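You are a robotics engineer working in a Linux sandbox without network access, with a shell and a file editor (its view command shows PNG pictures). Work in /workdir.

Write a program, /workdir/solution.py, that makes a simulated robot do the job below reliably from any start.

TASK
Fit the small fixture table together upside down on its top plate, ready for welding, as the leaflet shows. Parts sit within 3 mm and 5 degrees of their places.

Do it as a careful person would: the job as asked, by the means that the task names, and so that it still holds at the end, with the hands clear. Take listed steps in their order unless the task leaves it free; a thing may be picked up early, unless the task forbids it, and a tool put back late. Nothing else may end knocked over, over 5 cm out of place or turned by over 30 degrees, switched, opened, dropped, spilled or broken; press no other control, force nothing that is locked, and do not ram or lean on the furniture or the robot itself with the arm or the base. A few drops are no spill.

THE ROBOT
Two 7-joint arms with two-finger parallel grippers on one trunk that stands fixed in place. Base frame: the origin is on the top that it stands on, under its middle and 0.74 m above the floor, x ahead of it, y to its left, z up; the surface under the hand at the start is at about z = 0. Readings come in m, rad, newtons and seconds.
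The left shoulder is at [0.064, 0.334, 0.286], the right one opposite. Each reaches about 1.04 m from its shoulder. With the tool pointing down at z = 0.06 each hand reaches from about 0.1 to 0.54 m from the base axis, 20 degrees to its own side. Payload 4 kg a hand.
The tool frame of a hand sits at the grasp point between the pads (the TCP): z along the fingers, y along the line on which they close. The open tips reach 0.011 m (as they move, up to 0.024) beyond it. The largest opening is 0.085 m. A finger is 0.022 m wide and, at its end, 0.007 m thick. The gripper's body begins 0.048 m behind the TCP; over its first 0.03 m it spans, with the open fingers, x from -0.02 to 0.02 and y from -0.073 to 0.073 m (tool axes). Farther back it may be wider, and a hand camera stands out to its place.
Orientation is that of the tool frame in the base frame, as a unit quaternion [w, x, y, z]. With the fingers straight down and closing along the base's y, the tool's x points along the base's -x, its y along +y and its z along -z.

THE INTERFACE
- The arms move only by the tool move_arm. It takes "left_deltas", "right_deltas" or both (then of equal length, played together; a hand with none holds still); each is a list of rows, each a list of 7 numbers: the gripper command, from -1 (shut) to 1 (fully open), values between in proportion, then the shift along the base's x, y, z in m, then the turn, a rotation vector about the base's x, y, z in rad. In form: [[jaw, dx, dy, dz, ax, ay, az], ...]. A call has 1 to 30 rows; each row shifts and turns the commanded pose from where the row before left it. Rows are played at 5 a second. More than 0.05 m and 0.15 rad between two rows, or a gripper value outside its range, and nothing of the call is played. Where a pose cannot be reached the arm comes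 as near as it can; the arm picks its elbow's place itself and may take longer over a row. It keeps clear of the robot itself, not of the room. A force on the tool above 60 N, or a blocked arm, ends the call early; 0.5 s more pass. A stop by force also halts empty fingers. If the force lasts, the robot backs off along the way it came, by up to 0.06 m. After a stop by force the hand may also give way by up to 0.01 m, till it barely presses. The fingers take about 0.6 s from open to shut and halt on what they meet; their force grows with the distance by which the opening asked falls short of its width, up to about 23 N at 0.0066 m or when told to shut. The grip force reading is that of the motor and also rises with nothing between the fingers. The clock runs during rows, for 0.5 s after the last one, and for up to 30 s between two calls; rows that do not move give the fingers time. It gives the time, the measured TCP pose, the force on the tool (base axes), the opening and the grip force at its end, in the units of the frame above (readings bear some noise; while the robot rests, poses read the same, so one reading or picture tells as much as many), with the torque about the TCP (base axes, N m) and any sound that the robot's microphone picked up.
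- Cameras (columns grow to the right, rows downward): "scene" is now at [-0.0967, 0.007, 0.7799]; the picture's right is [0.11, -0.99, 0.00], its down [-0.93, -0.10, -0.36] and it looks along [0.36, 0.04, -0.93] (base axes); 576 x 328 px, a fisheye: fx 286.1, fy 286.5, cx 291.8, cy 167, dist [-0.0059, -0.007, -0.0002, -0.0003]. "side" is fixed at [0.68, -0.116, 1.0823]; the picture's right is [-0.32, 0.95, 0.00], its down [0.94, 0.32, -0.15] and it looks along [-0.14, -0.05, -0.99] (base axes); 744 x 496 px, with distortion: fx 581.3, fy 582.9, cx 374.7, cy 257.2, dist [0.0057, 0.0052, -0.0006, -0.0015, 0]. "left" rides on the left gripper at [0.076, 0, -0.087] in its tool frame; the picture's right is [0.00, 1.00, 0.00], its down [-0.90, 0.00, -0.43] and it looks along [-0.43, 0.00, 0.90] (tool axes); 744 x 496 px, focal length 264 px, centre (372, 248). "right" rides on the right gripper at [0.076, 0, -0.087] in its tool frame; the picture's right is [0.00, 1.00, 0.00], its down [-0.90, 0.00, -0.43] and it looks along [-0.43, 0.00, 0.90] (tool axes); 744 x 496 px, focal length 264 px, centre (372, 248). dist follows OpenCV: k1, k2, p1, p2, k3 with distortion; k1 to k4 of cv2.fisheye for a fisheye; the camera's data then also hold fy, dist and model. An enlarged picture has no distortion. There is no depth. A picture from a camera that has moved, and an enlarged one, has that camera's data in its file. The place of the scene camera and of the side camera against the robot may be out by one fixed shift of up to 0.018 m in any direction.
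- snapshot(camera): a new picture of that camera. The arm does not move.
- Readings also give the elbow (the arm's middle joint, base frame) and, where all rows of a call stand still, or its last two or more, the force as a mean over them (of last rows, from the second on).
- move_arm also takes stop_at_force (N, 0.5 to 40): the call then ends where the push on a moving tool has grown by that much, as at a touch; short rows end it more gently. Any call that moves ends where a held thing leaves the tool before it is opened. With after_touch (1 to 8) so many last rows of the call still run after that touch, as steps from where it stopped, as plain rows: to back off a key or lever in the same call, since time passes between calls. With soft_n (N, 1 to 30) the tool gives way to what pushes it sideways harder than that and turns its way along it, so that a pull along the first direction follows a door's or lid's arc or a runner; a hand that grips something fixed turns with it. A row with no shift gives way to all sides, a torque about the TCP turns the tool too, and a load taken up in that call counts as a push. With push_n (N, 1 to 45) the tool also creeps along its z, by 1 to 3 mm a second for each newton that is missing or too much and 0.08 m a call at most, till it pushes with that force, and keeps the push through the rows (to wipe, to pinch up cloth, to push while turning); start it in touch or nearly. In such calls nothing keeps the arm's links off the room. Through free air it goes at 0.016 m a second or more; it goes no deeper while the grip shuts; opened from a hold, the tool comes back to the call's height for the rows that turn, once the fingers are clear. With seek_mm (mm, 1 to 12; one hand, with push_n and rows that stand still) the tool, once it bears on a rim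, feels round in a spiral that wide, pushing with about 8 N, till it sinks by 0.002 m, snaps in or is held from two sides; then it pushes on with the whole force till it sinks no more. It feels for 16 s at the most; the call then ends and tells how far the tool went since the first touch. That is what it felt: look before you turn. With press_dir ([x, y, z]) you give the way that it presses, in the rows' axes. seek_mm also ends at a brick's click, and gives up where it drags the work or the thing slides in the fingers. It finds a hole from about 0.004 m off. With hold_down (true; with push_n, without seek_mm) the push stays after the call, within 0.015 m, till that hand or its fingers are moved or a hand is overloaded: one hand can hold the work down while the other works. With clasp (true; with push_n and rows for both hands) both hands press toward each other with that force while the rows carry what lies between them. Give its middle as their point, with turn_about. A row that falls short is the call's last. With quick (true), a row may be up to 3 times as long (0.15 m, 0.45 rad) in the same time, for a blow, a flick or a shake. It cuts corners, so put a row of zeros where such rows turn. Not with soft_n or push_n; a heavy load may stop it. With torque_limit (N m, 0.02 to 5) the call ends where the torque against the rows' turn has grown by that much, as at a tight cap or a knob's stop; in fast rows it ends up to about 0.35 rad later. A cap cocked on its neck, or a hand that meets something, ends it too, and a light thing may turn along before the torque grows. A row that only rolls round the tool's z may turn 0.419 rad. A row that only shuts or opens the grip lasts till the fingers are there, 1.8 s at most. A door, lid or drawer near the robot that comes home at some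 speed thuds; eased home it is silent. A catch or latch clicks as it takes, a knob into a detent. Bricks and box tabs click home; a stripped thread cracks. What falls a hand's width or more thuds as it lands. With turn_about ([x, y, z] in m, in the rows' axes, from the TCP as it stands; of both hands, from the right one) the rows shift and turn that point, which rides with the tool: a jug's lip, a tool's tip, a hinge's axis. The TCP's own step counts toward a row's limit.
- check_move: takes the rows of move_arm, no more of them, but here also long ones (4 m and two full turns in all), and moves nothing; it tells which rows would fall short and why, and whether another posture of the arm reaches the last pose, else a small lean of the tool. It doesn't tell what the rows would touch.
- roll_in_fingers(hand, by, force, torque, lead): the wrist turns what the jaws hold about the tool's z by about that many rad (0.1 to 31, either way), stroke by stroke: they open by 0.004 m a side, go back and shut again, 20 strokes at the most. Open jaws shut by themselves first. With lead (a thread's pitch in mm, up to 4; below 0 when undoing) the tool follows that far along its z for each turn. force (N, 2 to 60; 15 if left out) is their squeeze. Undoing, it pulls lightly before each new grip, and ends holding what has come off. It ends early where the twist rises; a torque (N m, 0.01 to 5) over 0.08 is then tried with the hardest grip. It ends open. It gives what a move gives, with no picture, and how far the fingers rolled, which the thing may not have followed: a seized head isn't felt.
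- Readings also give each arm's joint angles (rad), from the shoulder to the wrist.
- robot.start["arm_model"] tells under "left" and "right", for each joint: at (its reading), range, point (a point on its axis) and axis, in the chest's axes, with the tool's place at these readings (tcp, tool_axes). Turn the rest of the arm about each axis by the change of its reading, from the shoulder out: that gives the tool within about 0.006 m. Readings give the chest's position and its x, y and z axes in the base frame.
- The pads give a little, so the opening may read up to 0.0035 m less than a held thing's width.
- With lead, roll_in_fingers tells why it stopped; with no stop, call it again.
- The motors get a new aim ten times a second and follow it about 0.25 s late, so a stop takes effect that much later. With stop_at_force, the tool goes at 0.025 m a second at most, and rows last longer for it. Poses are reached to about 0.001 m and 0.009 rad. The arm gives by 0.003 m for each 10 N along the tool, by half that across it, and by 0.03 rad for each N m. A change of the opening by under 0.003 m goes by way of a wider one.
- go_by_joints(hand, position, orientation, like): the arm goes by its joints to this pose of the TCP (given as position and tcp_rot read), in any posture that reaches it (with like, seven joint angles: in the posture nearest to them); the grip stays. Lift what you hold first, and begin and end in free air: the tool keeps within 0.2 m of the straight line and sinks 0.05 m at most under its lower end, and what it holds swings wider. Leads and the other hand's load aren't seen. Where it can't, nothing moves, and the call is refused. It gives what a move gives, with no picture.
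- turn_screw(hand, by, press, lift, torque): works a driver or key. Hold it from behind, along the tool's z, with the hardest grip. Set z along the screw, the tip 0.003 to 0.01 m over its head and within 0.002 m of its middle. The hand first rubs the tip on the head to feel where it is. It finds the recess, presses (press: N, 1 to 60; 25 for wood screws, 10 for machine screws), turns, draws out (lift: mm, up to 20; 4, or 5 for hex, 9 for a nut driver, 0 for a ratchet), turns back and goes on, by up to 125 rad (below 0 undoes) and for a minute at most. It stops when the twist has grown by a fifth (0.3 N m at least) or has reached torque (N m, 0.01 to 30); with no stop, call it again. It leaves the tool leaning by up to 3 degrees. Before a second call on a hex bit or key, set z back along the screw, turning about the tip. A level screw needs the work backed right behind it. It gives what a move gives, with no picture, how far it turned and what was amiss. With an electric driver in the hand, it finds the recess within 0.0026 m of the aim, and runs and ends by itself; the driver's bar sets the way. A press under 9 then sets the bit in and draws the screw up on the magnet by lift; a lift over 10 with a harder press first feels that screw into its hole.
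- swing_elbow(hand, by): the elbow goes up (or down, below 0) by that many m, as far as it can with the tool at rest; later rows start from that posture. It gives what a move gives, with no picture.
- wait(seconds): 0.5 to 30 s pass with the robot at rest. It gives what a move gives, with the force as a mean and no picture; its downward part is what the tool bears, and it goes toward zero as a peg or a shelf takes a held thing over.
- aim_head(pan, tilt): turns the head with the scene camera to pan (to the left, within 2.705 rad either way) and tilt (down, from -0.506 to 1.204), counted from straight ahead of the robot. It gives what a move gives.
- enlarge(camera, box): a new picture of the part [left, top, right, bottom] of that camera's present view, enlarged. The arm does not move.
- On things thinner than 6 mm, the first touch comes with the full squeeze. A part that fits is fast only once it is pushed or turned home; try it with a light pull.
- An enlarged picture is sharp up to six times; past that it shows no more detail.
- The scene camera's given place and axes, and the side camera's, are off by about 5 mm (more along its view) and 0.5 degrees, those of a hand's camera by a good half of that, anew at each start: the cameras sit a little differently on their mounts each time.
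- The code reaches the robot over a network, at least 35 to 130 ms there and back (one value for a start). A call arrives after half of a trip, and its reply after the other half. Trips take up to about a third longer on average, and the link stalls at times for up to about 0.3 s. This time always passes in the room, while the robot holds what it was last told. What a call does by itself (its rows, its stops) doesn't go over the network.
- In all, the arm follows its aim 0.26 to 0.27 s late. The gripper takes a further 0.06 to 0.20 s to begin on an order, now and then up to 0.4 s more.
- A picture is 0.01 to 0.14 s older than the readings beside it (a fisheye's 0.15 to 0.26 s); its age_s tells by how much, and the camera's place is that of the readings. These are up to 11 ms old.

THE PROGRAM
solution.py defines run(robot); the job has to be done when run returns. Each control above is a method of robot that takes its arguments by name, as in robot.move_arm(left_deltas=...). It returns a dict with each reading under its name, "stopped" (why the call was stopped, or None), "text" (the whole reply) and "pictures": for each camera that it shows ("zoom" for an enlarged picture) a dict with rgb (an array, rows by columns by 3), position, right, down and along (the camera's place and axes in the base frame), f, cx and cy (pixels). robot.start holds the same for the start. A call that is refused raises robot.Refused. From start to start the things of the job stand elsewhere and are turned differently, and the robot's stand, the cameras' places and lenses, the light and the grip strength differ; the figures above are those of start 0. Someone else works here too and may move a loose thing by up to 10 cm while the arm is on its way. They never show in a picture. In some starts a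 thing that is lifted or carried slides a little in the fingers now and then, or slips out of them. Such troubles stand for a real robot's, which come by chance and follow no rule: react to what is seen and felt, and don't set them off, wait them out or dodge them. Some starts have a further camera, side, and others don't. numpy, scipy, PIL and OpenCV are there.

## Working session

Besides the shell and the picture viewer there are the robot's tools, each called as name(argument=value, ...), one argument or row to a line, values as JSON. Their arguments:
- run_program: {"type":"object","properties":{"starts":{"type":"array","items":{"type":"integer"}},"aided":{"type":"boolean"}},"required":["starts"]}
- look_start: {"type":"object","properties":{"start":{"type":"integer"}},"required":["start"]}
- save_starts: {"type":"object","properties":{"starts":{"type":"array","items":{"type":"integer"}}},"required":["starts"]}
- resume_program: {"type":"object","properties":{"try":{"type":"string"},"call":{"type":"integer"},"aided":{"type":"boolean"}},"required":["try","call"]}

Start 0 reads:
time: 0.0
left_position: [0.536, -0.0873, 0.2786]
left_tcp_rot: [0.0, 0.0, 1.0, 0.0]
left_contact_force: [-0.5, -0.2, -0.5]
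left_moment: [0.0, 0.0, -0.01]
left_opening: 0.0853
left_grasp_force: 0.1
left_joint angles: [0.735, 0.864, 0.058, 0.614, -0.044, 1.665, 2.44]
left_elbow: [0.3002, 0.1188, 0.5585]
right_position: [0.4624, -0.5936, 0.2516]
right_tcp_rot: [0.0, -0.001, 1.0, 0.0]
right_contact_force: [0.7, -0.4, 0.0]
right_moment: [0.01, 0.0, 0.01]
right_opening: 0.0851
right_grasp_force: 0.1
right_joint angles: [-0.307, 0.466, 0.428, 1.464, -0.197, 1.253, -2.384]
right_elbow: [0.2418, -0.3931, 0.659]
chest position: [-0.0001, -0.0, 0.2858]
chest axes: [[1.0, 0.0004, 0.0], [-0.0004, 1.0, 0.0], [0.0, 0.0, 1.0]]
head pan, tilt: [0.11, 1.201]
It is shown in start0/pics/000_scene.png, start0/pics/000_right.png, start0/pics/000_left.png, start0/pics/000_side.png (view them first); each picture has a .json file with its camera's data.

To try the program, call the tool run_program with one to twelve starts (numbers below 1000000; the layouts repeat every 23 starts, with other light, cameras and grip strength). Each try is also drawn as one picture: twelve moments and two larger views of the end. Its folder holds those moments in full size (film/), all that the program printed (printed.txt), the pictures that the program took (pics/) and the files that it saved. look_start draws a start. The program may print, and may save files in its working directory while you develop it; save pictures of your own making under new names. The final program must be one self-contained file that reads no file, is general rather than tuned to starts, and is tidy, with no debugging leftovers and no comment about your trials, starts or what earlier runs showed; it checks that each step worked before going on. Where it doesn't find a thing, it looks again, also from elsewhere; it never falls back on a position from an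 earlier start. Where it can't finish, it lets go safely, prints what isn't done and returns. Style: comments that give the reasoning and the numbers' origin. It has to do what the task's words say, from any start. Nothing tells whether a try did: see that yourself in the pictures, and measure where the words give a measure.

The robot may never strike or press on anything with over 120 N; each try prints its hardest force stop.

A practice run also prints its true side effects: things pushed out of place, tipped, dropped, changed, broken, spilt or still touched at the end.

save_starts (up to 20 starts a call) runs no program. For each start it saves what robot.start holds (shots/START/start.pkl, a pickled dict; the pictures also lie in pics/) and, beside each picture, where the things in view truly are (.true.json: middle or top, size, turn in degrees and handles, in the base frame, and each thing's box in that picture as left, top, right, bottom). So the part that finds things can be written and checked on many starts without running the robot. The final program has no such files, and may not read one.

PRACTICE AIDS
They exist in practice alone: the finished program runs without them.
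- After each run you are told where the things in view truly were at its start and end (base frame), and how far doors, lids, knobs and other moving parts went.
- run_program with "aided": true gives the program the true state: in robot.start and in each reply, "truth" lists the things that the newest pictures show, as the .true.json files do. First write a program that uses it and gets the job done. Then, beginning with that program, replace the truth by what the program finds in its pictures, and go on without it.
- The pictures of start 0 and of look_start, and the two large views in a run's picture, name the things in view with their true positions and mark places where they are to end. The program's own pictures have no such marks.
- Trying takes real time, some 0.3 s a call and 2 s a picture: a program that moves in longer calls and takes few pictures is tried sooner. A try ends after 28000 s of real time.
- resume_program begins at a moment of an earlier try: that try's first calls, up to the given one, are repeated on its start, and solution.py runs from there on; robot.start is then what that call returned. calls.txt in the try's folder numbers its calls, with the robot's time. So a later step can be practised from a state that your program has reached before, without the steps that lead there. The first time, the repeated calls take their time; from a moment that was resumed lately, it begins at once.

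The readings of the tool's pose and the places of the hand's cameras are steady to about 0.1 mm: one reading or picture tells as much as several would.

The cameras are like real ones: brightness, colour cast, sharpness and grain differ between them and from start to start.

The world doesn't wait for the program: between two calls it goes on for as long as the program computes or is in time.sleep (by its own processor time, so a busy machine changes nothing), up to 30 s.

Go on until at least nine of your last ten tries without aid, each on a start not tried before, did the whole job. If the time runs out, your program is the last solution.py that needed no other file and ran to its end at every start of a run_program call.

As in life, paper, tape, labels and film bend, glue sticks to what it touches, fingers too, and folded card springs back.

```bash
cd /workdir; ls -laR . | head -60; for f in start0/pics/*.json; do echo $f; cat $f; echo; done; nproc; free -g; python3 -V
```

```text
.:
total 16
drwxr-xr-x  4 agent agent 4096 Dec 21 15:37 .
drwxr-xr-x 22 root  root  4096 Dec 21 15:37 ..
drwxr-xr-x  2 agent agent 4096 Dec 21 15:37 pics
drwxr-xr-x  3 agent agent 4096 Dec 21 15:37 start0

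./pics:
total 8
drwxr-xr-x 2 agent agent 4096 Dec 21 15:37 .
drwxr-xr-x 4 agent agent 4096 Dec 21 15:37 ..

./start0:
total 12
drwxr-xr-x 3 agent agent 4096 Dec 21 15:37 .
drwxr-xr-x 4 agent agent 4096 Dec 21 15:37 ..
drwxr-xr-x 2 agent agent 4096 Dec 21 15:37 pics

./start0/pics:
total 1640
drwxr-xr-x 2 agent agent   4096 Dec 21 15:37 .
drwxr-xr-x 3 agent agent   4096 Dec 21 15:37 ..
-rw-r--r-- 1 agent agent    196 Jan  1  1970 000_left.json
-rw-r--r-- 1 agent agent 429386 Jan  1  1970 000_left.png
-rw-r--r-- 1 agent agent    198 Jan  1  1970 000_right.json
-rw-r--r-- 1 agent agent 460207 Jan  1  1970 000_right.png
-rw-r--r-- 1 agent agent    272 Jan  1  1970 000_scene.json
-rw-r--r-- 1 agent agent 274303 Jan  1  1970 000_scene.png
-rw-r--r-- 1 agent agent    273 Jan  1  1970 000_side.json
-rw-r--r-- 1 agent agent 484165 Jan  1  1970 000_side.png
start0/pics/000_left.json
{"position": [0.4597, -0.0879, 0.3649], "right": [0.0009, 1.0, 0.0004], "down": [0.9028, -0.001, 0.4301], "along": [0.4301, -0.0001, -0.9028], "f": 264.3, "cx": 372.0, "cy": 248.0, "age_s": 0.044}
start0/pics/000_right.json
{"position": [0.3851, -0.5947, 0.3384], "right": [0.0007, 1.0, -0.0001], "down": [0.9028, -0.0006, 0.4301], "along": [0.4301, -0.0005, -0.9028], "f": 264.3, "cx": 372.0, "cy": 248.0, "age_s": 0.048}
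start0/pics/000_scene.json
{"position": [-0.0967, 0.007, 0.7799], "right": [0.1105, -0.9939, 0.0], "down": [-0.9263, -0.103, -0.3624], "along": [0.3601, 0.04, -0.932], "f": 286.1, "cx": 291.8, "cy": 167.0, "fy": 286.5, "dist": [-0.0059, -0.007, -0.0002, -0.0003], "model": "fisheye", "age_s": 0.181}
start0/pics/000_side.json
{"position": [0.68, -0.116, 1.0823], "right": [-0.323, 0.9464, 0.0], "down": [0.9363, 0.3196, -0.1455], "along": [-0.1377, -0.047, -0.9894], "f": 581.3, "cx": 374.7, "cy": 257.2, "fy": 582.9, "dist": [0.0057, 0.0052, -0.0006, -0.0015, 0], "model": "radial", "age_s": 0.077}
2
               total        used        free      shared  buff/cache   available
Mem:               3           0           3           0           0           3
Swap:              0           0           0
Python 3.13.15
```

View /workdir/start0/pics/000_scene.png

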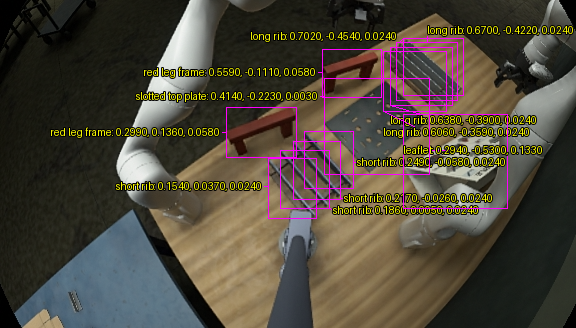

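View /workdir/start0/pics/000_right.png

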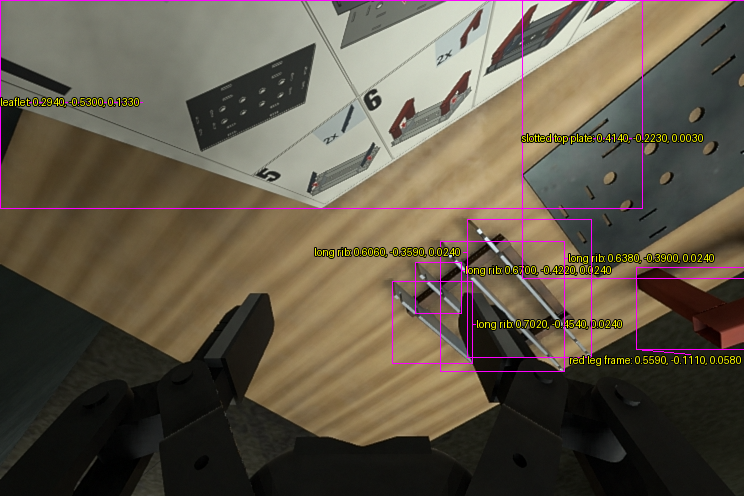

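View /workdir/start0/pics/000_left.png

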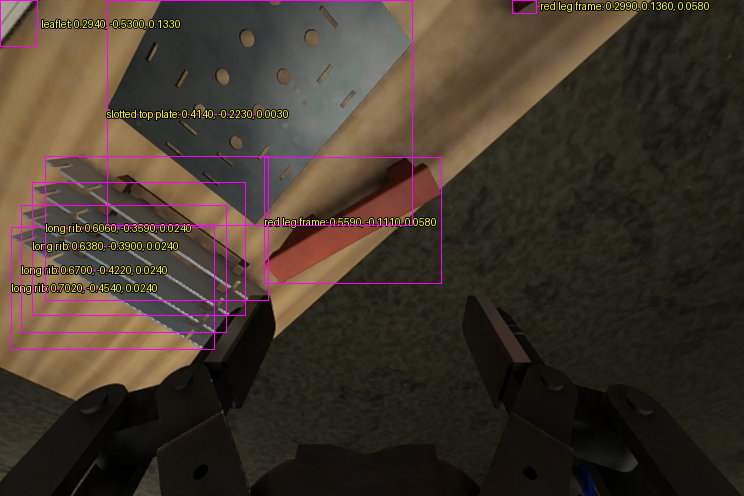

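View /workdir/start0/pics/000_side.png

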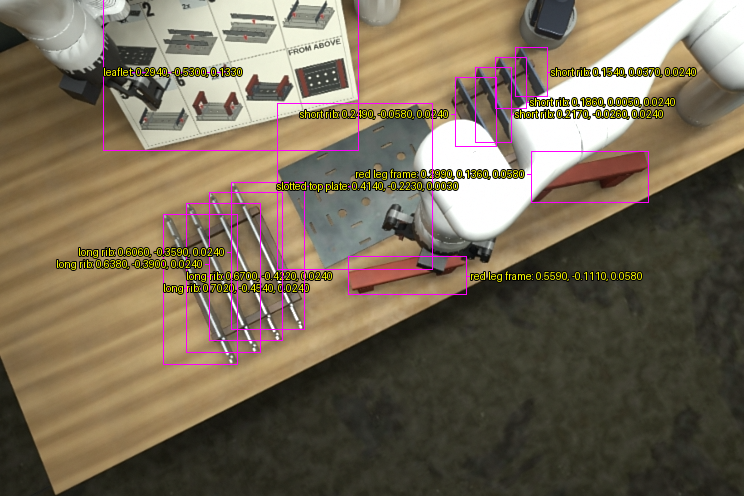

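save_starts(
  starts=[0,1,2,3,4,5,6,7,8,9,10,11],
)

```text
shots/0: start.pkl, pics/000_scene.true.json, pics/000_right.true.json, pics/000_left.true.json, pics/000_side.true.json
shots/1: start.pkl, pics/000_scene.true.json, pics/000_right.true.json, pics/000_left.true.json, pics/000_side.true.json
shots/2: start.pkl, pics/000_scene.true.json, pics/000_right.true.json, pics/000_left.true.json, pics/000_side.true.json
shots/3: start.pkl, pics/000_scene.true.json, pics/000_right.true.json, pics/000_left.true.json, pics/000_side.true.json
shots/4: start.pkl, pics/000_scene.true.json, pics/000_right.true.json, pics/000_left.true.json, pics/000_side.true.json
shots/5: start.pkl, pics/000_scene.true.json, pics/000_right.true.json, pics/000_left.true.json, pics/000_side.true.json
shots/6: start.pkl, pics/000_scene.true.json, pics/000_right.true.json, pics/000_left.true.json, pics/000_side.true.json
shots/7: start.pkl, pics/000_scene.true.json, pics/000_right.true.json, pics/000_left.true.json, pics/000_side.true.json
shots/8: start.pkl, pics/000_scene.true.json, pics/000_right.true.json, pics/000_left.true.json, pics/000_side.true.json
shots/9: start.pkl, pics/000_scene.true.json, pics/000_right.true.json, pics/000_left.true.json, pics/000_side.true.json
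shots/10: start.pkl, pics/000_scene.true.json, pics/000_right.true.json, pics/000_left.true.json, pics/000_side.true.json
shots/11: start.pkl, pics/000_scene.true.json, pics/000_right.true.json, pics/000_left.true.json, pics/000_side.true.json
```

save_starts(
  starts=[12,13,14,15,16,17,18,19,20,21,22,23,24],
)

```text
shots/12: start.pkl, pics/000_scene.true.json, pics/000_right.true.json, pics/000_left.true.json, pics/000_side.true.json
shots/13: start.pkl, pics/000_scene.true.json, pics/000_right.true.json, pics/000_left.true.json, pics/000_side.true.json
shots/14: start.pkl, pics/000_scene.true.json, pics/000_right.true.json, pics/000_left.true.json, pics/000_side.true.json
shots/15: start.pkl, pics/000_scene.true.json, pics/000_right.true.json, pics/000_left.true.json, pics/000_side.true.json
shots/16: start.pkl, pics/000_scene.true.json, pics/000_right.true.json, pics/000_left.true.json, pics/000_side.true.json
shots/17: start.pkl, pics/000_scene.true.json, pics/000_right.true.json, pics/000_left.true.json, pics/000_side.true.json
shots/18: start.pkl, pics/000_scene.true.json, pics/000_right.true.json, pics/000_left.true.json, pics/000_side.true.json
shots/19: start.pkl, pics/000_scene.true.json, pics/000_right.true.json, pics/000_left.true.json, pics/000_side.true.json
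shots/20: start.pkl, pics/000_scene.true.json, pics/000_right.true.json, pics/000_left.true.json, pics/000_side.true.json
shots/21: start.pkl, pics/000_scene.true.json, pics/000_right.true.json, pics/000_left.true.json, pics/000_side.true.json
shots/22: start.pkl, pics/000_scene.true.json, pics/000_right.true.json, pics/000_left.true.json, pics/000_side.true.json
shots/23: start.pkl, pics/000_scene.true.json, pics/000_right.true.json, pics/000_left.true.json, pics/000_side.true.json
shots/24: start.pkl, pics/000_scene.true.json, pics/000_right.true.json, pics/000_left.true.json, pics/000_side.true.json
```

```bash
cd /workdir; ls -R shots/0; cat shots/0/pics/000_side.true.json; python3 -c "
import pickle
s=pickle.load(open('shots/0/start.pkl','rb'))
for k,v in s.items():
    if k=='pictures':
        for c,p in v.items(): print(c,{a:(b.shape if a=='rgb' else b) for a,b in p.items()})
    else: print(k,repr(v))
"; pip list 2>/dev/null
```

```text
shots/0:
pics
start.pkl

shots/0/pics:
000_left.json
000_left.png
000_left.true.json
000_right.json
000_right.png
000_right.true.json
000_scene.json
000_scene.png
000_scene.true.json
000_side.json
000_side.png
000_side.true.json
{"time_s": 0.0, "things": [{"name": "long rib", "centre": [0.702, -0.454, 0.024], "size": [0.296, 0.004, 0.04], "yaw": -135.0, "tilt": 0, "foot_top_z": [0.004, 0.044], "box": [163, 214, 237, 364]}, {"name": "short rib", "centre": [0.249, -0.058, 0.024], "size": [0.206, 0.004, 0.04], "yaw": -135.0, "tilt": 0, "foot_top_z": [0.004, 0.044], "box": [455, 77, 496, 146]}, {"name": "long rib", "centre": [0.67, -0.422, 0.024], "size": [0.296, 0.004, 0.04], "yaw": -135.0, "tilt": 0, "foot_top_z": [0.004, 0.044], "box": [186, 203, 260, 352]}, {"name": "short rib", "centre": [0.217, -0.026, 0.024], "size": [0.206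, 0.004, 0.04], "yaw": -135.0, "tilt": 0, "foot_top_z": [0.004, 0.044], "box": [475, 67, 511, 142]}, {"name": "long rib", "centre": [0.638, -0.39, 0.024], "size": [0.296, 0.004, 0.04], "yaw": -135.0, "tilt": 0, "foot_top_z": [0.004, 0.044], "box": [209, 192, 282, 340]}, {"name": "short rib", "centre": [0.186, 0.005, 0.024], "size": [0.206, 0.004, 0.04], "yaw": -135.0, "tilt": 0, "foot_top_z": [0.004, 0.044], "box": [495, 57, 526, 108]}, {"name": "long rib", "centre": [0.606, -0.359, 0.024], "size": [0.296, 0.004, 0.04], "yaw": -135.0, "tilt": 0, "foot_top_z": [0.004, 0.044], "box": [231, 182, 304, 329]}, {"name": "short rib", "centre": [0.154, 0.037, 0.024], "size": [0.206, 0.004, 0.04], "yaw": -135.0, "tilt": 0, "foot_top_z": [0.004, 0.044], "box": [515, 47, 547, 96]}, {"name": "red leg frame", "centre": [0.559, -0.111, 0.058], "size": [0.195, 0.03, 0.115], "yaw": 121.0, "tilt": 0, "foot_top_z": [0.0, 0.115], "box": [348, 256, 466, 294]}, {"name": "red leg frame", "centre": [0.299, 0.136, 0.058], "size": [0.195, 0.03, 0.115], "yaw": 120.0, "tilt": 0, "foot_top_z": [0.0, 0.115], "box": [531, 151, 648, 202]}, {"name": "leaflet", "centre": [0.294, -0.53, 0.133], "size": [0.42, 0.193, 0.265], "yaw": 123.0, "tilt": 0, "foot_top_z": [0.0, 0.265], "box": [103, -3, 358, 150]}, {"name": "slotted top plate", "centre": [0.414, -0.223, 0.003], "size": [0.3, 0.21, 0.005], "yaw": 135.0, "tilt": 0, "foot_top_z": [0.0, 0.005], "box": [277, 103, 432, 269]}]}stopped None
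text 'time: 0.0\nleft_position: [0.536, -0.0873, 0.2786]\nleft_tcp_rot: [0.0, 0.0, 1.0, 0.0]\nleft_contact_force: [-0.5, -0.2, -0.5]\nleft_moment: [0.0, 0.0, -0.01]\nleft_opening: 0.0853\nleft_grasp_force: 0.1\nleft_joint angles: [0.735, 0.864, 0.058, 0.614, -0.044, 1.665, 2.44]\nleft_elbow: [0.3002, 0.1188, 0.5585]\nright_position: [0.4624, -0.5936, 0.2516]\nright_tcp_rot: [0.0, -0.001, 1.0, 0.0]\nright_contact_force: [0.7, -0.4, 0.0]\nright_moment: [0.01, 0.0, 0.01]\nright_opening: 0.0851\nright_grasp_force: 0.1\nright_joint angles: [-0.307, 0.466, 0.428, 1.464, -0.197, 1.253, -2.384]\nright_elbow: [0.2418, -0.3931, 0.659]\nchest position: [-0.0001, -0.0, 0.2858]\nchest axes: [[1.0, 0.0004, 0.0], [-0.0004, 1.0, 0.0], [0.0, 0.0, 1.0]]\nhead pan, tilt: [0.11, 1.201]'
time 0.0
left_position [0.536, -0.0873, 0.2786]
left_tcp_rot [0.0, 0.0, 1.0, 0.0]
left_contact_force [-0.5, -0.2, -0.5]
left_moment [0.0, 0.0, -0.01]
left_opening 0.0853
left_grasp_force 0.1
left_joint angles [0.735, 0.864, 0.058, 0.614, -0.044, 1.665, 2.44]
left_elbow [0.3002, 0.1188, 0.5585]
right_position [0.4624, -0.5936, 0.2516]
right_tcp_rot [0.0, -0.001, 1.0, 0.0]
right_contact_force [0.7, -0.4, 0.0]
right_moment [0.01, 0.0, 0.01]
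right_opening 0.0851
right_grasp_force 0.1
right_joint angles [-0.307, 0.466, 0.428, 1.464, -0.197, 1.253, -2.384]
right_elbow [0.2418, -0.3931, 0.659]
chest position [-0.0001, -0.0, 0.2858]
chest axes [[1.0, 0.0004, 0.0], [-0.0004, 1.0, 0.0], [0.0, 0.0, 1.0]]
head pan, tilt [0.11, 1.201]
scene {'position': array([-0.0967,  0.007 ,  0.7799]), 'right': array([ 0.1105, -0.9939,  0.    ]), 'down': array([-0.9263, -0.103 , -0.3624]), 'along': array([ 0.3601,  0.04  , -0.932 ]), 'f': 286.1, 'cx': 291.8, 'cy': 167.0, 'fy': 286.5, 'dist': array([-0.0059, -0.007 , -0.0002, -0.0003]), 'model': 'fisheye', 'age_s': 0.181, 'rgb': (328, 576, 3)}
right {'position': array([ 0.3851, -0.5947,  0.3384]), 'right': array([ 7.e-04,  1.e+00, -1.e-04]), 'down': array([ 9.028e-01, -6.000e-04,  4.301e-01]), 'along': array([ 4.301e-01, -5.000e-04, -9.028e-01]), 'f': 264.3, 'cx': 372.0, 'cy': 248.0, 'age_s': 0.048, 'rgb': (496, 744, 3)}
left {'position': array([ 0.4597, -0.0879,  0.3649]), 'right': array([9.e-04, 1.e+00, 4.e-04]), 'down': array([ 0.9028, -0.001 ,  0.4301]), 'along': array([ 4.301e-01, -1.000e-04, -9.028e-01]), 'f': 264.3, 'cx': 372.0, 'cy': 248.0, 'age_s': 0.044, 'rgb': (496, 744, 3)}
side {'position': array([ 0.68  , -0.116 ,  1.0823]), 'right': array([-0.323 ,  0.9464,  0.    ]), 'down': array([ 0.9363,  0.3196, -0.1455]), 'along': array([-0.1377, -0.047 , -0.9894]), 'f': 581.3, 'cx': 374.7, 'cy': 257.2, 'fy': 582.9, 'dist': array([ 0.0057,  0.0052, -0.0006, -0.0015,  0.    ]), 'model': 'radial', 'age_s': 0.077, 'rgb': (496, 744, 3)}
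arm_model {'left': {'at': [0.73461, 0.86324, 0.05777, 0.6147, -0.04381, 1.66417, 2.44032], 'range': [[-3.05433, 3.05433], [-2.19911, 2.19911], [-3.05433, 3.05433], [0.03491, 2.53073], [-3.05433, 3.05433], [-2.04204, 2.04204], [-3.05433, 3.05433]], 'point': [[0.06, 0.33, -0.1283], [0.0636, 0.334, 0.0], [0.1865, 0.2316, 0.1368], [0.3011, 0.1195, 0.2733], [0.4555, -0.0193, 0.2925], [0.536, -0.0874, 0.3024], [0.5359, -0.0876, 0.1349]], 'axis': [[0.0, 0.0, -1.0], [0.6703, 0.7421, 0.0], [0.5639, -0.5094, 0.65], [0.6414, 0.766, 0.0438], [0.7607, -0.6423, 0.0935], [0.6451, 0.7641, 0.0002], [0.0003, 0.0001, -1.0]], 'slides': [False, False, False, False, False, False, False], 'tcp': [0.536, -0.0876, -0.0071], 'tool_axes': [[-1.0, -0.0001, -0.0003], [-0.0001, 1.0, 0.0], [0.0003, 0.0001, -1.0]]}, 'right': {'at': [-0.30788, 0.46635, 0.42778, 1.46503, -0.19757, 1.25245, -2.38395], 'range': [[-3.05433, 3.05433], [-2.19911, 2.19911], [-3.05433, 3.05433], [0.03491, 2.53073], [-3.05433, 3.05433], [-2.04204, 2.04204], [-3.05433, 3.05433]], 'point': [[0.06, -0.33, -0.1283], [0.0584, -0.3351, 0.0], [0.1466, -0.3699, 0.188], [0.2407, -0.3937, 0.3747], [0.3887, -0.5249, 0.3084], [0.4619, -0.5938, 0.2752], [0.4621, -0.5938, 0.1078]], 'axis': [[0.0, 0.0, 1.0], [0.303, 0.953, 0.0], [-0.4285, 0.1362, -0.8932], [0.6288, 0.7549, -0.1865], [-0.6905, 0.6524, 0.3125], [0.6868, 0.7269, 0.0], [-0.0003, 0.0003, 1.0]], 'slides': [False, False, False, False, False, False, False], 'tcp': [0.4621, -0.5938, -0.0343], 'tool_axes': [[-1.0, -0.0006, -0.0003], [-0.0006, 1.0, -0.0003], [0.0003, -0.0003, -1.0]]}}
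```

```bash
cd /workdir; cat > /tmp/ov.py <<'E'
import pickle,json,glob,numpy as np,cv2
for s in range(25):
    st=pickle.load(open(f'shots/{s}/start.pkl','rb'))
    th={}
    for f in glob.glob(f'shots/{s}/pics/*.true.json'):
        for t in json.load(open(f))['things']:
            th[(t['name'],tuple(t['centre']))]=t
    print('START',s,list(st['pictures']),st['left_position'],st['right_position'],st['left_tcp_rot'],st['right_tcp_rot'],st['head pan, tilt'],st['chest position'], st['pictures']['scene']['position'])
    for k in sorted(th): t=th[k]; print('    ',t['name'],t['centre'],t['size'],t['yaw'],t['tilt'])
E
python3 /tmp/ov.py > /tmp/ov.txt; grep START /tmp/ov.txt; head -75 /tmp/ov.txt; python3 -c "import scipy,cv2,numpy,PIL;print(scipy.__version__,cv2.__version__,numpy.__version__,PIL.__version__)"; python3 -c "import matplotlib"; python3 -c "import mujoco"; which gcc
```

```text
START 0 ['scene', 'right', 'left', 'side'] [0.536, -0.0873, 0.2786] [0.4624, -0.5936, 0.2516] [0.0, 0.0, 1.0, 0.0] [0.0, -0.001, 1.0, 0.0] [0.11, 1.201] [-0.0001, -0.0, 0.2858] [-0.0967  0.007   0.7799]
START 1 ['scene', 'right', 'left', 'side'] [0.5191, 0.3517, 0.2913] [0.3721, -0.0553, 0.313] [0.001, 0.0, 1.0, 0.0] [0.0, 0.0, 1.0, 0.0] [0.185, 1.077] [0.0, -0.0001, 0.2856] [-0.0864  0.0138  0.7884]
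START 2 ['scene', 'right', 'left', 'side'] [0.4827, 0.3851, 0.3019] [0.5361, -0.0876, 0.2616] [0.001, 0.0, 1.0, 0.0] [0.0, 0.0, 1.0, 0.0] [0.524, 1.201] [-0.0001, -0.0, 0.2858] [-0.1048  0.0319  0.7799]
START 3 ['scene', 'right', 'left', 'side'] [0.513, 0.3833, 0.2623] [0.375, -0.0311, 0.3144] [0.0, 0.0, 1.0, 0.0] [0.0, 0.0, 1.0, 0.0] [0.833, 1.164] [0.0, -0.0002, 0.2858] [-0.1148  0.0496  0.7822]
START 4 ['scene', 'right', 'left', 'side'] [0.5147, 0.376, 0.2669] [0.4505, -0.092, 0.2625] [0.001, 0.0, 1.0, 0.0] [0.0, 0.0, 1.0, 0.0] [0.291, 1.059] [-0.0001, 0.0001, 0.2858] [-0.0869  0.0219  0.7897]
START 5 ['scene', 'right', 'left', 'side'] [0.5156, 0.3889, 0.2528] [0.3728, -0.0511, 0.3351] [0.001, 0.0, 1.0, 0.0] [0.0, 0.0, 1.0, 0.0] [0.679, 0.864] [0.0001, -0.0001, 0.2858] [-0.0888  0.0575  0.8062]
START 6 ['scene', 'right', 'left', 'side'] [0.4989, 0.4372, 0.3158] [0.376, -0.0122, 0.3] [0.0, 0.0, 1.0, 0.0] [0.001, 0.0, 1.0, 0.0] [0.607, 1.201] [0.0001, -0.0, 0.2859] [-0.1076  0.0363  0.7799]
START 7 ['scene', 'right', 'left', 'side'] [0.4033, 0.2209, 0.3021] [0.4427, -0.1241, 0.3197] [0.001, 0.0, 1.0, -0.001] [0.0, 0.0, 1.0, 0.0] [0.187, 0.998] [0.0001, -0.0, 0.286] [-0.08    0.015   0.7946]
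START 8 ['scene', 'right', 'left', 'side'] [0.4216, 0.3436, 0.3144] [0.3723, -0.0554, 0.3089] [0.001, 0.0, 1.0, 0.0] [0.0, 0.0, 1.0, 0.0] [0.565, 0.822] [-0.0001, -0.0001, 0.2859] [-0.0804  0.0504  0.8102]
START 9 ['scene', 'right', 'left', 'side'] [0.431, 0.3315, 0.2476] [0.4562, -0.0584, 0.2657] [0.001, -0.001, 1.0, 0.0] [0.0, 0.0, 1.0, 0.0] [0.712, 1.201] [-0.0001, 0.0, 0.2859] [-0.1117  0.0416  0.7799]
START 10 ['scene', 'right', 'left', 'side'] [0.4858, 0.4409, 0.3403] [0.4528, -0.0812, 0.3134] [0.0, 0.0, 1.0, 0.0] [0.0, 0.0, 1.0, 0.0] [0.75, 1.201] [0.0001, -0.0, 0.2859] [-0.1134  0.0434  0.7799]
START 11 ['scene', 'right', 'left', 'side'] [0.5338, 0.3724, 0.267] [0.4573, -0.0481, 0.2599] [0.001, 0.0, 1.0, 0.0] [0.0, 0.0, 1.0, 0.0] [0.581, 1.004] [-0.0, 0.0, 0.2856] [-0.0922  0.0445  0.7942]
START 12 ['scene', 'right', 'left', 'side'] [0.5151, 0.3572, 0.3129] [0.3723, -0.0542, 0.341] [0.001, 0.0, 1.0, 0.0] [0.0, 0.0, 1.0, 0.0] [0.688, 0.899] [-0.0002, -0.0, 0.2857] [-0.0913  0.0565  0.8031]
START 13 ['scene', 'right', 'left', 'side'] [0.5015, 0.4182, 0.2717] [0.3747, -0.0313, 0.3042] [0.0, 0.0, 1.0, 0.0] [0.0, 0.0, 1.0, 0.0] [-0.133, 0.888] [-0.0, -0.0001, 0.2857] [-0.071  -0.0118  0.8041]
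START 14 ['scene', 'right', 'left', 'side'] [0.4492, 0.3061, 0.3192] [0.5353, -0.0924, 0.2363] [0.0, 0.0, 1.0, 0.0] [0.001, 0.0, 1.0, 0.0] [0.124, 1.061] [-0.0002, -0.0001, 0.2856] [-0.0844  0.0095  0.7895]
START 15 ['scene', 'right', 'left', 'side'] [0.5108, 0.3635, 0.3034] [0.374, -0.04, 0.3139] [0.0, 0.0, 1.0, 0.0] [0.0, 0.0, 1.0, 0.0] [0.672, 0.745] [-0.0001, 0.0001, 0.2858] [-0.0825  0.0616  0.8175]
START 16 ['scene', 'right', 'left', 'side'] [0.4928, 0.4148, 0.2927] [0.3743, -0.0393, 0.3183] [0.0, 0.0, 1.0, 0.0] [0.0, 0.0, 1.0, 0.0] [0.476, 1.201] [0.0001, 0.0, 0.2858] [-0.1034  0.0293  0.7799]
START 17 ['scene', 'right', 'left', 'side'] [0.4207, 0.344, 0.2712] [0.3752, -0.0279, 0.2905] [0.001, 0.0, 1.0, 0.0] [0.0, 0.0, 1.0, 0.0] [-0.091, 1.1] [-0.0002, 0.0002, 0.2858] [-0.0874 -0.0067  0.7867]
START 18 ['scene', 'right', 'left', 'side'] [0.5209, 0.5106, 0.2931] [0.3763, -0.0099, 0.3037] [0.0, 0.0, 1.0, 0.0] [0.0, 0.0, 1.0, 0.001] [0.124, 1.077] [-0.0, 0.0001, 0.2859] [-0.0858  0.0093  0.7884]
START 19 ['scene', 'right', 'left', 'side'] [0.4155, 0.3508, 0.3215] [0.3758, -0.0113, 0.3334] [0.001, -0.001, 1.0, 0.0] [0.0, -0.001, 1.0, 0.0] [0.522, 0.925] [0.0, 0.0, 0.2856] [-0.0845  0.0434  0.8007]
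START 20 ['scene', 'right', 'left', 'side'] [0.4351, 0.3955, 0.282] [0.4586, -0.0336, 0.2435] [0.0, 0.0, 1.0, 0.0] [0.0, 0.0, 1.0, 0.0] [0.724, 0.909] [0.0001, -0.0, 0.2857] [-0.094   0.0585  0.8022]
START 21 ['scene', 'right', 'left', 'side'] [0.44, 0.3197, 0.3362] [0.4547, -0.0688, 0.2424] [0.001, 0.0, 1.0, 0.0] [0.0, 0.0, 1.0, 0.0] [0.599, 0.805] [0.0001, 0.0001, 0.2859] [-0.0813  0.0538  0.8117]
START 22 ['scene', 'right', 'left', 'side'] [0.4567, 0.4296, 0.3176] [0.3757, -0.0216, 0.28] [0.001, 0.0, 1.0, 0.002] [0.0, 0.0, 1.0, 0.0] [-0.082, 1.0] [-0.0001, 0.0001, 0.2859] [-0.079  -0.0067  0.7945]
START 23 ['scene', 'right', 'left', 'side'] [0.4516, -0.0868, 0.2719] [0.4631, -0.5389, 0.3051] [0.0, 0.0, 1.0, 0.0] [0.0, 0.0, 1.0, 0.0] [0.192, 0.763] [0.0001, -0.0001, 0.2857] [-0.0639  0.0187  0.8158]
START 24 ['scene', 'right', 'left', 'side'] [0.5043, 0.442, 0.3091] [0.3755, -0.0241, 0.3111] [0.001, 0.0, 1.0, 0.0] [0.0, 0.0, 1.0, 0.0] [0.199, 1.15] [-0.0001, -0.0002, 0.286] [-0.093   0.0135  0.7832]
START 0 ['scene', 'right', 'left', 'side'] [0.536, -0.0873, 0.2786] [0.4624, -0.5936, 0.2516] [0.0, 0.0, 1.0, 0.0] [0.0, -0.001, 1.0, 0.0] [0.11, 1.201] [-0.0001, -0.0, 0.2858] [-0.0967  0.007   0.7799]
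     leaflet [0.294, -0.53, 0.133] [0.42, 0.193, 0.265] 123.0 0
     long rib [0.606, -0.359, 0.024] [0.296, 0.004, 0.04] -135.0 0
     long rib [0.638, -0.39, 0.024] [0.296, 0.004, 0.04] -135.0 0
     long rib [0.67, -0.422, 0.024] [0.296, 0.004, 0.04] -135.0 0
     long rib [0.702, -0.454, 0.024] [0.296, 0.004, 0.04] -135.0 0
     red leg frame [0.299, 0.136, 0.058] [0.195, 0.03, 0.115] 120.0 0
     red leg frame [0.559, -0.111, 0.058] [0.195, 0.03, 0.115] 121.0 0
     short rib [0.154, 0.037, 0.024] [0.206, 0.004, 0.04] -135.0 0
     short rib [0.186, 0.005, 0.024] [0.206, 0.004, 0.04] -135.0 0
     short rib [0.217, -0.026, 0.024] [0.206, 0.004, 0.04] -135.0 0
     short rib [0.249, -0.058, 0.024] [0.206, 0.004, 0.04] -135.0 0
     slotted top plate [0.414, -0.223, 0.003] [0.3, 0.21, 0.005] 135.0 0
START 1 ['scene', 'right', 'left', 'side'] [0.5191, 0.3517, 0.2913] [0.3721, -0.0553, 0.313] [0.001, 0.0, 1.0, 0.0] [0.0, 0.0, 1.0, 0.0] [0.185, 1.077] [0.0, -0.0001, 0.2856] [-0.0864  0.0138  0.7884]
     leaflet [0.536, -0.139, 0.133] [0.42, 0.193, 0.265] -176.0 0
     long rib [0.683, 0.175, 0.024] [0.296, 0.004, 0.04] -90.0 0
     long rib [0.728, 0.175, 0.024] [0.296, 0.004, 0.04] -90.0 0
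     long rib [0.772, 0.175, 0.024] [0.296, 0.004, 0.04] -90.0 0
     long rib [0.817, 0.175, 0.024] [0.296, 0.004, 0.04] -90.0 0
     red leg frame [0.238, 0.312, 0.058] [0.195, 0.03, 0.115] -15.0 0
     red leg frame [0.545, 0.317, 0.058] [0.195, 0.03, 0.115] 167.0 0
     short rib [0.083, 0.135, 0.024] [0.206, 0.004, 0.04] -90.0 0
     short rib [0.127, 0.135, 0.024] [0.206, 0.004, 0.04] -90.0 0
     short rib [0.172, 0.135, 0.024] [0.206, 0.004, 0.04] -90.0 0
     short rib [0.217, 0.135, 0.024] [0.206, 0.004, 0.04] -90.0 0
     slotted top plate [0.45, 0.135, 0.003] [0.3, 0.21, 0.005] -180.0 0
START 2 ['scene', 'right', 'left', 'side'] [0.4827, 0.3851, 0.3019] [0.5361, -0.0876, 0.2616] [0.001, 0.0, 1.0, 0.0] [0.0, 0.0, 1.0, 0.0] [0.524, 1.201] [-0.0001, -0.0, 0.2858] [-0.1048  0.0319  0.7799]
     leaflet [0.381, -0.136, 0.133] [0.42, 0.193, 0.265] 170.0 0
     long rib [0.682, 0.175, 0.024] [0.296, 0.004, 0.04] -90.0 0
     long rib [0.727, 0.175, 0.024] [0.296, 0.004, 0.04] -90.0 0
     long rib [0.772, 0.175, 0.024] [0.296, 0.004, 0.04] -90.0 0
     long rib [0.817, 0.175, 0.024] [0.296, 0.004, 0.04] -90.0 0
     red leg frame [0.233, 0.323, 0.058] [0.195, 0.03, 0.115] 161.0 0
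     red leg frame [0.527, 0.341, 0.058] [0.195, 0.03, 0.115] 163.0 0
     short rib [0.082, 0.135, 0.024] [0.206, 0.004, 0.04] -90.0 0
     short rib [0.127, 0.135, 0.024] [0.206, 0.004, 0.04] -90.0 0
     short rib [0.172, 0.135, 0.024] [0.206, 0.004, 0.04] -90.0 0
     short rib [0.217, 0.135, 0.024] [0.206, 0.004, 0.04] -90.0 0
     slotted top plate [0.45, 0.135, 0.003] [0.3, 0.21, 0.005] -180.0 0
START 3 ['scene', 'right', 'left', 'side'] [0.513, 0.3833, 0.2623] [0.375, -0.0311, 0.3144] [0.0, 0.0, 1.0, 0.0] [0.0, 0.0, 1.0, 0.0] [0.833, 1.164] [0.0, -0.0002, 0.2858] [-0.1148  0.0496  0.7822]
     leaflet [0.477, -0.129, 0.133] [0.42, 0.193, 0.265] 177.0 0
     long rib [0.682, 0.175, 0.024] [0.296, 0.004, 0.04] -90.0 0
     long rib [0.727, 0.175, 0.024] [0.296, 0.004, 0.04] -90.0 0
     long rib [0.772, 0.175, 0.024] [0.296, 0.004, 0.04] -90.0 0
     long rib [0.817, 0.175, 0.024] [0.296, 0.004, 0.04] -90.0 0
     red leg frame [0.321, 0.323, 0.058] [0.195, 0.03, 0.115] 18.0 0
     red leg frame [0.558, 0.319, 0.058] [0.195, 0.03, 0.115] 13.0 0
     short rib [0.082, 0.135, 0.024] [0.206, 0.004, 0.04] -90.0 0
     short rib [0.127, 0.135, 0.024] [0.206, 0.004, 0.04] -90.0 0
     short rib [0.172, 0.135, 0.024] [0.206, 0.004, 0.04] -90.0 0
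     short rib [0.217, 0.135, 0.024] [0.206, 0.004, 0.04] -90.0 0
     slotted top plate [0.45, 0.135, 0.003] [0.3, 0.21, 0.005] -180.0 0
START 4 ['scene', 'right', 'left', 'side'] [0.5147, 0.376, 0.2669] [0.4505, -0.092, 0.2625] [0.001, 0.0, 1.0, 0.0] [0.0, 0.0, 1.0, 0.0] [0.291, 1.059] [-0.0001, 0.0001, 0.2858] [-0.0869  0.0219  0.7897]
     leaflet [0.452, -0.182, 0.133] [0.42, 0.193, 0.265] -169.0 0
     long rib [0.683, 0.175, 0.024] [0.296, 0.004, 0.04] -90.0 0
     long rib [0.728, 0.175, 0.024] [0.296, 0.004, 0.04] -90.0 0
     long rib [0.772, 0.175, 0.024] [0.296, 0.004, 0.04] -90.0 0
     long rib [0.817, 0.175, 0.024] [0.296, 0.004, 0.04] -90.0 0
     red leg frame [0.226, 0.281, 0.058] [0.195, 0.03, 0.115] 174.0 0
     red leg frame [0.503, 0.317, 0.058] [0.195, 0.03, 0.115] 178.0 0
     short rib [0.083, 0.135, 0.024] [0.206, 0.004, 0.04] -90.0 0
     short rib [0.127, 0.135, 0.024] [0.206, 0.004, 0.04] -90.0 0
     short rib [0.172, 0.135, 0.024] [0.206, 0.004, 0.04] -90.0 0
     short rib [0.217, 0.135, 0.024] [0.206, 0.004, 0.04] -90.0 0
     slotted top plate [0.45, 0.135, 0.003] [0.3, 0.21, 0.005] -180.0 0
START 5 ['scene', 'right', 'left', 'side'] [0.5156, 0.3889, 0.2528] [0.3728, -0.0511, 0.3351] [0.001, 0.0, 1.0, 0.0] [0.0, 0.0, 1.0, 0.0] [0.679, 0.864] [0.0001, -0.0001, 0.2858] [-0.0888  0.0575  0.8062]
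     leaflet [0.526, -0.116, 0.133] [0.42, 0.193, 0.265] -173.0 0
     long rib [0.682, 0.175, 0.024] [0.296, 0.004, 0.04] -90.0 0
     long rib [0.727, 0.175, 0.024] [0.296, 0.004, 0.04] -90.0 0
     long rib [0.772, 0.175, 0.024] [0.296, 0.004, 0.04] -90.0 0
     long rib [0.817, 0.175, 0.024] [0.296, 0.004, 0.04] -90.0 0
     red leg frame [0.311, 0.312, 0.058] [0.195, 0.03, 0.115] -29.0 0
     red leg frame [0.556, 0.289, 0.058] [0.195, 0.03, 0.115] -12.0 0
     short rib [0.082, 0.135, 0.024] [0.206, 0.004, 0.04] -90.0 0
     short rib [0.127, 0.135, 0.024] [0.206, 0.004, 0.04] -90.0 0
1.16.1 4.12.0 2.3.5 12.3.0Traceback (most recent call last):
  File "<string>", line 1, in <module>
    import matplotlib
ModuleNotFoundError: No module named 'matplotlib'
which: no gcc in (/usr/local/sbin:/usr/local/bin:/usr/sbin:/usr/bin:/sbin:/bin)
```

```bash
cd /workdir; cat > /tmp/m.py <<'E'
import pickle,json,glob,numpy as np,cv2
for cam,w,h,nx,ny in (('scene',576,328,3,4),('side',558,372,3,4)):
  for p in range(2):
    ims=[]
    for s in range(12*p,12*p+12):
        st=pickle.load(open(f'shots/{s}/start.pkl','rb'))
        im=cv2.resize(st['pictures'][cam]['rgb'][:,:,::-1],(w,h),interpolation=cv2.INTER_AREA).copy() if cam in st['pictures'] else np.zeros((h,w,3),np.uint8)
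        cv2.putText(im,str(s),(5,25),0,0.9,(0,255,255),2)
        ims.append(im)
    cv2.imwrite(f'/tmp/m_{cam}{p}.png',np.vstack([np.hstack(ims[i*nx:i*nx+nx]) for i in range(ny)]))
E
python3 /tmp/m.py
```

```text
(no output)
```

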